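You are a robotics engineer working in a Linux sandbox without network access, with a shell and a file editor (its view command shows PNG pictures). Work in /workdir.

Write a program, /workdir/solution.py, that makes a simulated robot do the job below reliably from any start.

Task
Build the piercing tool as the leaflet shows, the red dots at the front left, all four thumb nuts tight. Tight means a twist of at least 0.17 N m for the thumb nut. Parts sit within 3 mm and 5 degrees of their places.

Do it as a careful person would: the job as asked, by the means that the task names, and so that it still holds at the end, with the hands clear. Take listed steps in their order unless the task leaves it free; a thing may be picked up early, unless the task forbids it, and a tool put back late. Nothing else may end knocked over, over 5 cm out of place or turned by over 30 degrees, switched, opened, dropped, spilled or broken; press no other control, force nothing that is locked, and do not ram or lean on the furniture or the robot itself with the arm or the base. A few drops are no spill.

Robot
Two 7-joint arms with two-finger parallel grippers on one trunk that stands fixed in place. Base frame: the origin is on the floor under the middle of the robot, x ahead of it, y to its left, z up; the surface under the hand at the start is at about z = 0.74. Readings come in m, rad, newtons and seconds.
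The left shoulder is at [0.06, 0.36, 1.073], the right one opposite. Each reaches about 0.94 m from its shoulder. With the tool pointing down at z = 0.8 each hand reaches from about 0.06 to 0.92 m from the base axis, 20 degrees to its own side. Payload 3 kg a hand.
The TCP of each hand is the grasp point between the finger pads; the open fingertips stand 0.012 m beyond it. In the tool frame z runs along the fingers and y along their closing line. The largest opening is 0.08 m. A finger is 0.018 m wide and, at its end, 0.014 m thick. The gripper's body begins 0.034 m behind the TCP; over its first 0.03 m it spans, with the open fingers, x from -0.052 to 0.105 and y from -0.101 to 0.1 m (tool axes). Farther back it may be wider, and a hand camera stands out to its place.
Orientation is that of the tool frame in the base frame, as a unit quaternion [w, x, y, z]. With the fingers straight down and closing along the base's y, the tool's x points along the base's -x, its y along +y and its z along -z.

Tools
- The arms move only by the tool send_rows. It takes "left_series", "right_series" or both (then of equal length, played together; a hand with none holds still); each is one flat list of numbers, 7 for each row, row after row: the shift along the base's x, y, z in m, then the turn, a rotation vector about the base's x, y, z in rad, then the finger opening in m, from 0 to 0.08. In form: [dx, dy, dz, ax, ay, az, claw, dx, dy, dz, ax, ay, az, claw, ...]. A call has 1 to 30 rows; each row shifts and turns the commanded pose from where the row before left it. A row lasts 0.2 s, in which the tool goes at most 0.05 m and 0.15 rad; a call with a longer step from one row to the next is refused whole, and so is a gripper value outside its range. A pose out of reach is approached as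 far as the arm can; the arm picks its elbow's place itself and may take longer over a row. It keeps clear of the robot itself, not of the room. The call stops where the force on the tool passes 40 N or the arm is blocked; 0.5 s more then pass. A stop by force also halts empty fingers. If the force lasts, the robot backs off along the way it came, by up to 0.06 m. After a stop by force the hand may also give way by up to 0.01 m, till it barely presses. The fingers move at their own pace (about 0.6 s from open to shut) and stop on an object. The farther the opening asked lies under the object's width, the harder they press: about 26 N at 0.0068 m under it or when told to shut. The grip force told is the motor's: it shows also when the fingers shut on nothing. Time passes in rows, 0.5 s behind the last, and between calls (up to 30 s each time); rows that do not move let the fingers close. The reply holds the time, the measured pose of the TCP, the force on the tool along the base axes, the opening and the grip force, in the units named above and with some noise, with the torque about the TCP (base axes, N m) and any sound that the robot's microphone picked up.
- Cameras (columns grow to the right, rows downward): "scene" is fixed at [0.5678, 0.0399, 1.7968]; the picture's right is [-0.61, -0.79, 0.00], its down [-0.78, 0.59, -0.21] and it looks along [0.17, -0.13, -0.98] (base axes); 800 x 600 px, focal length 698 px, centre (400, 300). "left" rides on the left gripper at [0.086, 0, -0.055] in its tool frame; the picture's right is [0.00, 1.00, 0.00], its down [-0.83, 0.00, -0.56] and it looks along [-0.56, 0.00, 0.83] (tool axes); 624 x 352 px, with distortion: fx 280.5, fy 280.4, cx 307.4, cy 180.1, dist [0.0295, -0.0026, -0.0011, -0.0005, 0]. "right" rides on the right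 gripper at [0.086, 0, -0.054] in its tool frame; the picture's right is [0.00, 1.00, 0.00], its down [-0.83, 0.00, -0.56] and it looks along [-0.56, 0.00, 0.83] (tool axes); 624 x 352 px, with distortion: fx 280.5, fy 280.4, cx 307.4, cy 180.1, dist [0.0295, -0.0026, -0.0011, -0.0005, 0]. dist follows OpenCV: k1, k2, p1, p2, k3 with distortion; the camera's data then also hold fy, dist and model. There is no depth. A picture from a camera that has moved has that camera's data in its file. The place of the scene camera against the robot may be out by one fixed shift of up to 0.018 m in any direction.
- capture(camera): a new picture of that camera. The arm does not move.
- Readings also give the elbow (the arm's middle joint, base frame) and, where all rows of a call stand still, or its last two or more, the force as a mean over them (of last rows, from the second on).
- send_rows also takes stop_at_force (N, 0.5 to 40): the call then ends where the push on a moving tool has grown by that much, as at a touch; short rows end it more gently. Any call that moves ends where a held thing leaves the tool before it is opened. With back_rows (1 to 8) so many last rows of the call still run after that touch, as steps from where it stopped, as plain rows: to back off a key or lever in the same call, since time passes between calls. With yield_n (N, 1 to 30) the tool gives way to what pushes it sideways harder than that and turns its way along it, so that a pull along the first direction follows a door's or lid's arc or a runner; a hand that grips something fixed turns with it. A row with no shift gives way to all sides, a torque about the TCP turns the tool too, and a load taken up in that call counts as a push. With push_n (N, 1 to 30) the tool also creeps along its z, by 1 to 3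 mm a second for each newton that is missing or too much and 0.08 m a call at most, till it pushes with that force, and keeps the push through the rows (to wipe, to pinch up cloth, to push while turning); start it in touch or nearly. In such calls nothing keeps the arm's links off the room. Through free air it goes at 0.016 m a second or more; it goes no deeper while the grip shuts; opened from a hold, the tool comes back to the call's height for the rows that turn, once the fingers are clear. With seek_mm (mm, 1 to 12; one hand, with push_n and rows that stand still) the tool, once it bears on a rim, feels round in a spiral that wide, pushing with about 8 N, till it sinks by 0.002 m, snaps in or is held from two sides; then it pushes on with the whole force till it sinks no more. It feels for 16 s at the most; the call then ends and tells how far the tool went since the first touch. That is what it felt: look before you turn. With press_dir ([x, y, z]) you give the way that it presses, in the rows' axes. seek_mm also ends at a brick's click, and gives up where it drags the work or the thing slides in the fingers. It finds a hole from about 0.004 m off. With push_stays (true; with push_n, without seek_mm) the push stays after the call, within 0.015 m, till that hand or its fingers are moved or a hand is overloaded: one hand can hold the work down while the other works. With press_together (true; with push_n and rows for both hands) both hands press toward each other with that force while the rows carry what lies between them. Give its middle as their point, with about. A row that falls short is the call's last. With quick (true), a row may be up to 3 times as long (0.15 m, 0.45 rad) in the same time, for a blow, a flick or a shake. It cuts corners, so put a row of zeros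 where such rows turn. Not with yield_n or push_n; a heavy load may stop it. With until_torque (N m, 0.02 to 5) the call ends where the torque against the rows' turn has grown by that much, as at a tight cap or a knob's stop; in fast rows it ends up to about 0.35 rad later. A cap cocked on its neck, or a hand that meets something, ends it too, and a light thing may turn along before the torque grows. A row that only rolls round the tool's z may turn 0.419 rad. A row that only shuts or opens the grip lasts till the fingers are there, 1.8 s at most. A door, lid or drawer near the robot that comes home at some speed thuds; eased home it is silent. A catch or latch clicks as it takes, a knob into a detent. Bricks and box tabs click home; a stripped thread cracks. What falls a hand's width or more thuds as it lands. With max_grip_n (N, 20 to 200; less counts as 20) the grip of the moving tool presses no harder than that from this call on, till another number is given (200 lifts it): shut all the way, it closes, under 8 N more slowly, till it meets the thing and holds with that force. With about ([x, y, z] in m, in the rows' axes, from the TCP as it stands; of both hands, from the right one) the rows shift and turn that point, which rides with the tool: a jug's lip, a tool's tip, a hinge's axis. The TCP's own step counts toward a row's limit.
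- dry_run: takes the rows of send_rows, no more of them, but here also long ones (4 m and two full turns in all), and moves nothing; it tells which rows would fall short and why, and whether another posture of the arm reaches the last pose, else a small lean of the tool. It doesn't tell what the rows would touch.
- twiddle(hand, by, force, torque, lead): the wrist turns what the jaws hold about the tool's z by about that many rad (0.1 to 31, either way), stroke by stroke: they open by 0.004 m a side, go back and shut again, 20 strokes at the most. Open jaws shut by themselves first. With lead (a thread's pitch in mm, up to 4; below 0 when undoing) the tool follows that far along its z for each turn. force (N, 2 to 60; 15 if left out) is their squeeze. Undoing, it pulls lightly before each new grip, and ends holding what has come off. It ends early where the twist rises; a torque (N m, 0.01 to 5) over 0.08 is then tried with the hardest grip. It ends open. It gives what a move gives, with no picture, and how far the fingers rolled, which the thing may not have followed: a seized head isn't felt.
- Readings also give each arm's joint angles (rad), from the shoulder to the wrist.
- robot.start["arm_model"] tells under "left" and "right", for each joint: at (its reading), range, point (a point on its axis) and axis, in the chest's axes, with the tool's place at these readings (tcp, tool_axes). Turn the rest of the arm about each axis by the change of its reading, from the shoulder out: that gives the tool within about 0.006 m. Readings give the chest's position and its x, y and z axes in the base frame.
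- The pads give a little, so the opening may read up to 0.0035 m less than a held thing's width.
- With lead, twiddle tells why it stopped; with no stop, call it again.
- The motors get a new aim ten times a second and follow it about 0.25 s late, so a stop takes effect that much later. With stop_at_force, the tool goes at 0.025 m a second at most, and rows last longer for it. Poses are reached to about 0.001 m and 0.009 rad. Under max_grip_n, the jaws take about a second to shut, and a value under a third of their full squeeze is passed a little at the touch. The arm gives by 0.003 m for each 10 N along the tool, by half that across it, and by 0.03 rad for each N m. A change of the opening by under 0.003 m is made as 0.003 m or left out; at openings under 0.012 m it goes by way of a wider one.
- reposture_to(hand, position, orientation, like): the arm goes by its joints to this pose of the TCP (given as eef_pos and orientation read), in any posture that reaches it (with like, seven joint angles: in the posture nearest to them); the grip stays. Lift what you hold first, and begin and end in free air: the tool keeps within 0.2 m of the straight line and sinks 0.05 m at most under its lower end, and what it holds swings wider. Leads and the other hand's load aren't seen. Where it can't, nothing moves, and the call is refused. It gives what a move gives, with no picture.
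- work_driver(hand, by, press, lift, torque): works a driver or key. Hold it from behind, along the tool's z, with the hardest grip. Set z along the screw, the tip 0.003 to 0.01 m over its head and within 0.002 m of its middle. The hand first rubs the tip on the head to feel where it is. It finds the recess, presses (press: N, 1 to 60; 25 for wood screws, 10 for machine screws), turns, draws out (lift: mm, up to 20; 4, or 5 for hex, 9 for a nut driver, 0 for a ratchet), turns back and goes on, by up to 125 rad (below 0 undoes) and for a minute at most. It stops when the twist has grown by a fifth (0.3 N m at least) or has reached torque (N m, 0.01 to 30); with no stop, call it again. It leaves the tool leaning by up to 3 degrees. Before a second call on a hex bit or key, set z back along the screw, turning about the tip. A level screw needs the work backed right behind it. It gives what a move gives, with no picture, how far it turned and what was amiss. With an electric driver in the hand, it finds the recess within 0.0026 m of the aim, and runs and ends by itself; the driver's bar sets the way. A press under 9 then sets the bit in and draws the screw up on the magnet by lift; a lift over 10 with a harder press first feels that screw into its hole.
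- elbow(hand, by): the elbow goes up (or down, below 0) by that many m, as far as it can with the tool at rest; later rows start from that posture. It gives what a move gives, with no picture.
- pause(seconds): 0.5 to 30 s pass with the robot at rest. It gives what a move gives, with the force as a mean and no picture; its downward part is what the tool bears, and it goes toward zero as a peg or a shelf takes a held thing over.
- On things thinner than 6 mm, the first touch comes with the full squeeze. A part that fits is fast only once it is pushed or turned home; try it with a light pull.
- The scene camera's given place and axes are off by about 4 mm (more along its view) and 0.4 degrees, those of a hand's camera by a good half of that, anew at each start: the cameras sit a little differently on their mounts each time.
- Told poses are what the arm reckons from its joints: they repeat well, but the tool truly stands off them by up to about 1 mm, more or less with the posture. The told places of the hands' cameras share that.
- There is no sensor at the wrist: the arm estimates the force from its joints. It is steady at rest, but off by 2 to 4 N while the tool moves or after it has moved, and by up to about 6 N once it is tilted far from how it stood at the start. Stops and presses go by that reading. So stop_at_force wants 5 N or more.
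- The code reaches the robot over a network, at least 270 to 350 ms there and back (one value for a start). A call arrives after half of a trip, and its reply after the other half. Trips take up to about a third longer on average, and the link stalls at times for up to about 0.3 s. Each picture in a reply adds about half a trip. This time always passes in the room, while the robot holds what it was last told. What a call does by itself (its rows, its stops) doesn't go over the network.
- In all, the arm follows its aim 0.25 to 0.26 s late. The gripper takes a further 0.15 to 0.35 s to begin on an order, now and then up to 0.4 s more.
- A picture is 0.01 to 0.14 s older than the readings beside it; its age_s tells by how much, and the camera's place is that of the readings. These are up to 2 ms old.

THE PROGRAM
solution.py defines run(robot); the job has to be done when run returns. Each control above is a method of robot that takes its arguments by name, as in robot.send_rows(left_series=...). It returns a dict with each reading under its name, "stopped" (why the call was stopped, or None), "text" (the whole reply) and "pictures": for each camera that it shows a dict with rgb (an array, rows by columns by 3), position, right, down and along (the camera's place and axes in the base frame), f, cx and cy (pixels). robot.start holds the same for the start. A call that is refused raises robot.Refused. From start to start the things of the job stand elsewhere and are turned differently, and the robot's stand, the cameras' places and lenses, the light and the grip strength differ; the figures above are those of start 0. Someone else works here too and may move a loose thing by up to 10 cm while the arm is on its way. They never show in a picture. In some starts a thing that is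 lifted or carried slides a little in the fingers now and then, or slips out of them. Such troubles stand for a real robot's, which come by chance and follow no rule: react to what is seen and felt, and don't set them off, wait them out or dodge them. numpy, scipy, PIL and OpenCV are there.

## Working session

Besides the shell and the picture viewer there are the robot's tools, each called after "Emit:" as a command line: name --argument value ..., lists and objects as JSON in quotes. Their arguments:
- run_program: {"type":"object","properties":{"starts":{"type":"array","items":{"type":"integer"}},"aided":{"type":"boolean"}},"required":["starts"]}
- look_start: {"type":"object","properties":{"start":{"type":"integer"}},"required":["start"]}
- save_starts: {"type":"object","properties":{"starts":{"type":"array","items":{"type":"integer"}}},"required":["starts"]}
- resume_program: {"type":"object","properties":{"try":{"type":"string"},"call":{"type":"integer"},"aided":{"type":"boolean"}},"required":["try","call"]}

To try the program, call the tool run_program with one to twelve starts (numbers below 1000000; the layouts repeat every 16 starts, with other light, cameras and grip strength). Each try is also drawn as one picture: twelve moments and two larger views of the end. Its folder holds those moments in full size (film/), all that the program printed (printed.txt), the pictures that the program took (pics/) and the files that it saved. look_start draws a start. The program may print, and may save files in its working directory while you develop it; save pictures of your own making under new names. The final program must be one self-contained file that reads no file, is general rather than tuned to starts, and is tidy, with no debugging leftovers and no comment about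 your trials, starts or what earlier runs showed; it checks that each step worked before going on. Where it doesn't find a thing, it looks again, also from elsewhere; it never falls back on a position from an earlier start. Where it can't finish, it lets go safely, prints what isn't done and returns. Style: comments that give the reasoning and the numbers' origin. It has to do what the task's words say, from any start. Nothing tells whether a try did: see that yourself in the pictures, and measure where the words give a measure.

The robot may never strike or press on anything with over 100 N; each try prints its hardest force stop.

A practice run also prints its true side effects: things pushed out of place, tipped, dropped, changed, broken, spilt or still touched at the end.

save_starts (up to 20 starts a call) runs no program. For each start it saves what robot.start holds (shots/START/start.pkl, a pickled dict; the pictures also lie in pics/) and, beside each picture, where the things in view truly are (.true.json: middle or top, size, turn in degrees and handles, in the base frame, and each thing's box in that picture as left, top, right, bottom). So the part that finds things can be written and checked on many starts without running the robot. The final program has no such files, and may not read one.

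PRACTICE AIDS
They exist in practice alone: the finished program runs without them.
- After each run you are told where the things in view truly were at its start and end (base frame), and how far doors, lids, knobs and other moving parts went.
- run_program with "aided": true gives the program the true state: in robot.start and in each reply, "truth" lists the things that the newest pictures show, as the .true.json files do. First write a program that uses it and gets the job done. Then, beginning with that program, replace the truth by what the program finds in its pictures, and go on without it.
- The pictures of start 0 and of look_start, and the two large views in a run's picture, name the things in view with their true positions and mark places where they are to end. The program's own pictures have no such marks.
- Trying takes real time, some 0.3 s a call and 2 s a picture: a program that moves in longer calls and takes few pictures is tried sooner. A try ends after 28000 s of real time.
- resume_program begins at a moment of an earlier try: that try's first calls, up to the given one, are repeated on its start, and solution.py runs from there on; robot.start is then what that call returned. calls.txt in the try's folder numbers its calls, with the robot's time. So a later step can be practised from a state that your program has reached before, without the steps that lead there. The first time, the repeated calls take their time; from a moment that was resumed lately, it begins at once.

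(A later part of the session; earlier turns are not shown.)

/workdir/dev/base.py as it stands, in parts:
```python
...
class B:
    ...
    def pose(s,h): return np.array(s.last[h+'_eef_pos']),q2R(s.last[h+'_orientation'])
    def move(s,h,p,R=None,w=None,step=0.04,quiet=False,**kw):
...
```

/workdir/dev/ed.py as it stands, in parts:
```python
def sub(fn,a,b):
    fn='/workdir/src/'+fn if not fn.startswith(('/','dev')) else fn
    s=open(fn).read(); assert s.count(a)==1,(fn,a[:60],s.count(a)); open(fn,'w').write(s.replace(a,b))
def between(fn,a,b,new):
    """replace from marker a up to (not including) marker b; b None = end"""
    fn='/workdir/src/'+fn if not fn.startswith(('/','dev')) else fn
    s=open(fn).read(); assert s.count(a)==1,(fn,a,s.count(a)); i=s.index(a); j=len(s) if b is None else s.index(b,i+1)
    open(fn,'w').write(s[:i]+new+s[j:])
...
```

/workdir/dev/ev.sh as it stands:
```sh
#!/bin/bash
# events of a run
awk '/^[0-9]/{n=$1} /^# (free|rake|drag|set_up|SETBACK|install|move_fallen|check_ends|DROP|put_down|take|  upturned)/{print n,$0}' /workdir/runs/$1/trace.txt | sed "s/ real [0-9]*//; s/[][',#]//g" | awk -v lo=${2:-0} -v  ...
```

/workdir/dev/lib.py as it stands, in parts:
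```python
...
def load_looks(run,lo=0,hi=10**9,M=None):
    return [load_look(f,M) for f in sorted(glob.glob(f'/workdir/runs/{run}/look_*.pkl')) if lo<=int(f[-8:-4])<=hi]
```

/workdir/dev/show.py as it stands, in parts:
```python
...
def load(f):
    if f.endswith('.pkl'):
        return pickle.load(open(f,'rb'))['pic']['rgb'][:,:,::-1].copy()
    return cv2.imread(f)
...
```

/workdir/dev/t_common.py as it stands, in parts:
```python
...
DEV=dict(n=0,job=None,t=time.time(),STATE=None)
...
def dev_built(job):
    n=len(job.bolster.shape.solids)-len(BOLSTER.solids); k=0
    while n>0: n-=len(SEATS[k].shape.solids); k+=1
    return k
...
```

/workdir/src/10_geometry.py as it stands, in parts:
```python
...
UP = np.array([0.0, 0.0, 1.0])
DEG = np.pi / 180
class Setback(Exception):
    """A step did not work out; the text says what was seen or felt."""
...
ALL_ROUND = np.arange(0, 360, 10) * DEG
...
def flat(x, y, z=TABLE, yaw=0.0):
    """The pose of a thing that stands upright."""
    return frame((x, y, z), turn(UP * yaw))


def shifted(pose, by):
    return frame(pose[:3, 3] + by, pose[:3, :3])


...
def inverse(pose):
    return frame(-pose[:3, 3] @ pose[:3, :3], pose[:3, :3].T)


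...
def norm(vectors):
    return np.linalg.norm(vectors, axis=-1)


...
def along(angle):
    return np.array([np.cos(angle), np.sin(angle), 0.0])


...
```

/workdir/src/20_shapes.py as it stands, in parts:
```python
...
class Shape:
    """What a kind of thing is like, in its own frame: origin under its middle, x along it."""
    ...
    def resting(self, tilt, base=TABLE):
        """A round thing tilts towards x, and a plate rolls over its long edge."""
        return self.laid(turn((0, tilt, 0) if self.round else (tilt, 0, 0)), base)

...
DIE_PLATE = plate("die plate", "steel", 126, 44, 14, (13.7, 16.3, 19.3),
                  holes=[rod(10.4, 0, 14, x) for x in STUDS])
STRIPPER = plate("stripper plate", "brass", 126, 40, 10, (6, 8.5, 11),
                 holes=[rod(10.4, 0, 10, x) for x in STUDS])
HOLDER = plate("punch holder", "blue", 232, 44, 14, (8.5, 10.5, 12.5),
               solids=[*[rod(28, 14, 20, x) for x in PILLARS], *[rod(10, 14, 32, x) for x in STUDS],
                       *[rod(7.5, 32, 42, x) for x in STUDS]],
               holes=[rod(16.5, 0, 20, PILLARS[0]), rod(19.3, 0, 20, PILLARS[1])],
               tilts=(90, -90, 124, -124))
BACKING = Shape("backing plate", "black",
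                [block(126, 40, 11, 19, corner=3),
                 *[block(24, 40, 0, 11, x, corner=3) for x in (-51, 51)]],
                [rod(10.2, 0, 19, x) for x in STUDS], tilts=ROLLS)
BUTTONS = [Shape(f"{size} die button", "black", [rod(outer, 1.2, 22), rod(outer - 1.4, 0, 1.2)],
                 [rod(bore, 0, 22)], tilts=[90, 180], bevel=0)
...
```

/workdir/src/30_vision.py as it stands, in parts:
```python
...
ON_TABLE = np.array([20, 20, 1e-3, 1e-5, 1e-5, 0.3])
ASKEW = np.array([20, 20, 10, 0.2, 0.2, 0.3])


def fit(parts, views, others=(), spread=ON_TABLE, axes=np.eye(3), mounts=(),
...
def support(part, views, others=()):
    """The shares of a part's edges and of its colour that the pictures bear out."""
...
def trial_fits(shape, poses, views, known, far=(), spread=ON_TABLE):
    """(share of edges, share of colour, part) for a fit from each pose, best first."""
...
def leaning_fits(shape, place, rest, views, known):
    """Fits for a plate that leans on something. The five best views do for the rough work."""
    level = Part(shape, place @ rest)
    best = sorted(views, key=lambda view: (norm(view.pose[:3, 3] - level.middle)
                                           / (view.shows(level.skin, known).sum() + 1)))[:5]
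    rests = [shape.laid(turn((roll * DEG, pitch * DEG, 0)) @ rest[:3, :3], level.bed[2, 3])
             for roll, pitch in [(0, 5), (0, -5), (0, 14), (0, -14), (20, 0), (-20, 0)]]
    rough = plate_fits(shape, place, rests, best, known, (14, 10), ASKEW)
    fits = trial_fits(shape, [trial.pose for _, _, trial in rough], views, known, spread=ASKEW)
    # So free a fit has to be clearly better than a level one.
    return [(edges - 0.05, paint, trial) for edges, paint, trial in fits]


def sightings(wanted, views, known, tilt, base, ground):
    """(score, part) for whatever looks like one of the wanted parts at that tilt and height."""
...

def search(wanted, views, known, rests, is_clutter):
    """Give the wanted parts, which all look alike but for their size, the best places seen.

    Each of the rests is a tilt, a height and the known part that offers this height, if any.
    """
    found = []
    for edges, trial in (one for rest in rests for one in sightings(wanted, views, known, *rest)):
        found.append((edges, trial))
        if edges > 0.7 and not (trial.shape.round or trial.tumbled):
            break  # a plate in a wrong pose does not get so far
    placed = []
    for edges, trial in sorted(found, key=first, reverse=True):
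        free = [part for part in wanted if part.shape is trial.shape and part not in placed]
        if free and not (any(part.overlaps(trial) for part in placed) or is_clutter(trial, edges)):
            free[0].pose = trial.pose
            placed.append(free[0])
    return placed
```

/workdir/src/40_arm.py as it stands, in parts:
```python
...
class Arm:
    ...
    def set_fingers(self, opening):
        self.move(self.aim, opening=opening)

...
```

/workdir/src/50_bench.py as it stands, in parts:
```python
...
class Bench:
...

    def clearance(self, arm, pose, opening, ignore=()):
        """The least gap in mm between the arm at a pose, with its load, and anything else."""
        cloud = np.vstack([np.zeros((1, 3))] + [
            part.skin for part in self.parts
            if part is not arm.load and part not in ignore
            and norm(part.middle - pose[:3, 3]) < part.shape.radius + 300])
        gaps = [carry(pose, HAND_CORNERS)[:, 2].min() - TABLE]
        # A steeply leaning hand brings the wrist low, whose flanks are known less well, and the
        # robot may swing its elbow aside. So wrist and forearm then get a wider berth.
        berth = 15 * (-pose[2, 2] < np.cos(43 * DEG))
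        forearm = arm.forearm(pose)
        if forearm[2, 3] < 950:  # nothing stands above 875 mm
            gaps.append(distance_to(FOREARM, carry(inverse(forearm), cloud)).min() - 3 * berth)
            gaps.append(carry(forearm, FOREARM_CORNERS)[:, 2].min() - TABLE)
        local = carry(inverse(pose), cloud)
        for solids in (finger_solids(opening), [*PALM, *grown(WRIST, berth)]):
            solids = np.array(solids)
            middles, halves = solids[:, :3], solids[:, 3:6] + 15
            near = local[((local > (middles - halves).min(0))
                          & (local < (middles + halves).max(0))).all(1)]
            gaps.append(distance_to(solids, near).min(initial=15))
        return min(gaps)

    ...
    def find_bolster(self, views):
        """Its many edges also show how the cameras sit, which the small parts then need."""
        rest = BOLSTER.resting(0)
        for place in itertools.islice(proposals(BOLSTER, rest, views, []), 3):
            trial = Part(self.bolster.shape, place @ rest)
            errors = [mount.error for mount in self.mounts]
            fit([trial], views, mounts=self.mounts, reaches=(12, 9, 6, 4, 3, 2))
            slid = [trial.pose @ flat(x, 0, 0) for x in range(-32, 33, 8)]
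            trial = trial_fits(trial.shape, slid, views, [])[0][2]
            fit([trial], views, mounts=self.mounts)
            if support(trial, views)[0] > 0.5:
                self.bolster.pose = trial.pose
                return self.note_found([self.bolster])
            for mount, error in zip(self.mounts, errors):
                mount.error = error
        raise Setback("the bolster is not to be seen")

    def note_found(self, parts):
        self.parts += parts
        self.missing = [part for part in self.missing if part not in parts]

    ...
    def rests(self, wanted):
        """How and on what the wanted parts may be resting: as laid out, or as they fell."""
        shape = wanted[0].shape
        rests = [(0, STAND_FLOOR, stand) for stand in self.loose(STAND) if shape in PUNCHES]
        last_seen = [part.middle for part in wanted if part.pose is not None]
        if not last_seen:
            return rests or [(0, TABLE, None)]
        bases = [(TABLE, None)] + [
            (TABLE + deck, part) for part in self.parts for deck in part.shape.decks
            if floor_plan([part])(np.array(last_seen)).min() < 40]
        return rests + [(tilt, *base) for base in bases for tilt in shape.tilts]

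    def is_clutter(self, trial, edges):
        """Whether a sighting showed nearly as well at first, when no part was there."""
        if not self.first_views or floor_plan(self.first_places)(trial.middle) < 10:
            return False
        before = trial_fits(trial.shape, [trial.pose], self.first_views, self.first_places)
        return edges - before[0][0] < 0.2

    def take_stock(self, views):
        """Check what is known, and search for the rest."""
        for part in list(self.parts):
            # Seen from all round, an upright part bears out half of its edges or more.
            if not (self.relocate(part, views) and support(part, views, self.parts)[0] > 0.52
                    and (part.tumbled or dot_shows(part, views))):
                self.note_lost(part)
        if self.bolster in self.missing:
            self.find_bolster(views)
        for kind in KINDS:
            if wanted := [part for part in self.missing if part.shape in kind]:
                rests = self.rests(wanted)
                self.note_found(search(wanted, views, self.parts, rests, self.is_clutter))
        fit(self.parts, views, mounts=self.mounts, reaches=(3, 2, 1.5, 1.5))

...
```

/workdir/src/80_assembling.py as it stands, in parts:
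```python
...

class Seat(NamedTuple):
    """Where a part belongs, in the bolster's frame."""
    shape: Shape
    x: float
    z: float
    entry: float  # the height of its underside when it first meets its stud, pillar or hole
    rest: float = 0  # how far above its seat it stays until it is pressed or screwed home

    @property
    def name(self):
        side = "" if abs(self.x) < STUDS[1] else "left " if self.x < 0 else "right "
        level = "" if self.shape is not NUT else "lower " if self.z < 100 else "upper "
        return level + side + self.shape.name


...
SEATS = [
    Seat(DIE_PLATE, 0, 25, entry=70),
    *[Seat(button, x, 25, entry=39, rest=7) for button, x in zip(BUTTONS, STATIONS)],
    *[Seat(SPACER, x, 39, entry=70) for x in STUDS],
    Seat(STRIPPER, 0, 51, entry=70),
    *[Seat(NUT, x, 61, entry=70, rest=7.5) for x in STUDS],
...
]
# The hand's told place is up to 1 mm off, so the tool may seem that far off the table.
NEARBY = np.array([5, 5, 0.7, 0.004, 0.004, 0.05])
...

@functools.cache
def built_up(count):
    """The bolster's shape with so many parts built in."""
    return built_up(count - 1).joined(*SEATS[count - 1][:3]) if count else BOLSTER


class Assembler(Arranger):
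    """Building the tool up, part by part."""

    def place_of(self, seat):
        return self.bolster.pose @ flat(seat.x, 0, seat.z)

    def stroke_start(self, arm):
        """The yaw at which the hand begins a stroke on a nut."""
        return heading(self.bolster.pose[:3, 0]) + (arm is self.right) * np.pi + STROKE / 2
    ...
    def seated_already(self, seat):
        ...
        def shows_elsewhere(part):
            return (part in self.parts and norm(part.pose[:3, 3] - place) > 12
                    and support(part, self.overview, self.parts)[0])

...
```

Emit:
resume_program --try "074_start174" --call 1537 --aided true

```text
start 174: the program ran to its end; ended at 3175 s after 2 calls; force stops 0; side effects: press holder is still touched; picture: runs/075_start174/film.png
truly, at the start (base frame, m): bolster middle [0.754, -0.14, 0.796], turned -89.0 degrees; die plate middle [0.884, -0.254, 0.747], turned -86.0 degrees; small die button middle [0.729, 0.209, 0.751], turned -82.0 degrees; small punch middle [0.861, 0.035, 0.773], turned -99.0 degrees; medium die button middle [0.785, 0.033, 0.751], turned -123.0 degrees; medium punch middle [0.854, -0.014, 0.773], turned -99.0 degrees; large die button middle [0.661, 0.031, 0.751], turned -66.0 degrees; large punch middle [0.869, 0.085, 0.773], turned -99.0 degrees; spacer middle [0.615, 0.014, 0.746], turned -94.0 degrees; spacer middle [0.603, 0.103, 0.746], turned -69.0 degrees; stripper plate middle [0.802, -0.343, 0.745], turned -77.0 degrees; die spring middle [0.603, 0.149, 0.77], turned -99.0 degrees; die spring middle [0.693, 0.169, 0.77], turned -97.0 degrees; punch holder middle [0.76, -0.493, 0.761], turned 17.0 degrees; backing plate middle [0.594, -0.335, 0.75], turned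 -89.0 degrees; thumb nut middle [0.615, -0.069, 0.747], turned -115.0 degrees
truly, at the end (base frame, m): bolster middle [0.704, -0.028, 0.796], turned -88.0 degrees; die plate middle [0.704, -0.028, 0.772], turned -88.0 degrees; small punch middle [0.836, 0.044, 0.773], turned -99.0 degrees; medium punch middle [0.822, -0.004, 0.773], turned -107.0 degrees; large punch middle [0.852, 0.092, 0.773], turned -108.0 degrees; spacer middle [0.701, 0.024, 0.785], turned -134.0 degrees; stripper plate middle [0.703, -0.028, 0.796], turned -88.0 degrees; die spring middle [0.708, -0.125, 0.795], turned 110.0 degrees; die spring middle [0.699, 0.07, 0.795], turned -107.0 degrees; punch holder middle [0.703, -0.028, 0.847], turned -88.0 degrees; backing plate middle [0.594, -0.335, 0.75], turned -89.0 degrees; thumb nut middle [0.706, -0.08, 0.808], turned -9.0 degrees; thumb nut middle [0.66, -0.241, 0.747], turned -56.0 degrees; thumb nut middle [0.702, 0.024, 0.808], turned -21.0 degrees; thumb nut middle [0.615, -0.192, 0.747], turned -77.0 degrees; punch block middle [0.836, 0.044, 0.758], turned -108.0 degrees
time_s: 3173.7
left_eef_pos: [0.401, 0.4506, 1.0472]
left_orientation: [0.0, -0.002, 1.0, -0.002]
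left_wrist_force: [0.1, -1.0, -0.5]
left_mean force: [-0.07, -1.4, -0.23]
left_ft_torque: [0.09, 0.04, 0.01]
left_gripper_width: 0.039
left_grip_force: 0.0
left_joint angles: [-0.222, -0.588, -0.038, 2.7, -0.021, 1.03, -0.239]
left_elbow: [-0.0449, 0.34, 1.382]
right_eef_pos: [0.7035, -0.0285, 0.845]
right_orientation: [0.029, 0.721, -0.692, 0.03]
right_wrist_force: [0.1, -1.9, -2.0]
right_mean force: [0.23, -2.0, 2.72]
right_ft_torque: [0.13, -0.05, 0.04]
right_gripper_width: 0.0438
right_grip_force: 27.2
right_joint angles: [0.124, 0.909, 0.504, 1.374, -0.552, 1.033, -0.84]
right_elbow: [0.3468, -0.284, 1.2099]
right joints allow a turn about the tool's z of: [3.491, -2.967]
the right tool went since the first touch: [-0.0004, -0.0008, -0.0007]
chest position: [-0.0, 0.0001, 1.073]
chest axes: [[1.0, 0.0, 0.0], [0.0, 1.0, 0.0], [0.0, 0.0, 1.0]]
stopped in row 1 (right hand): it sank and bears again, or is held from two sides; the commanded pose is now the measured one
```

```bash
cd /workdir && cp dev/final_b.py solution.py && ls -t runs | head -2
```

```text
075_start174
074_start174
```

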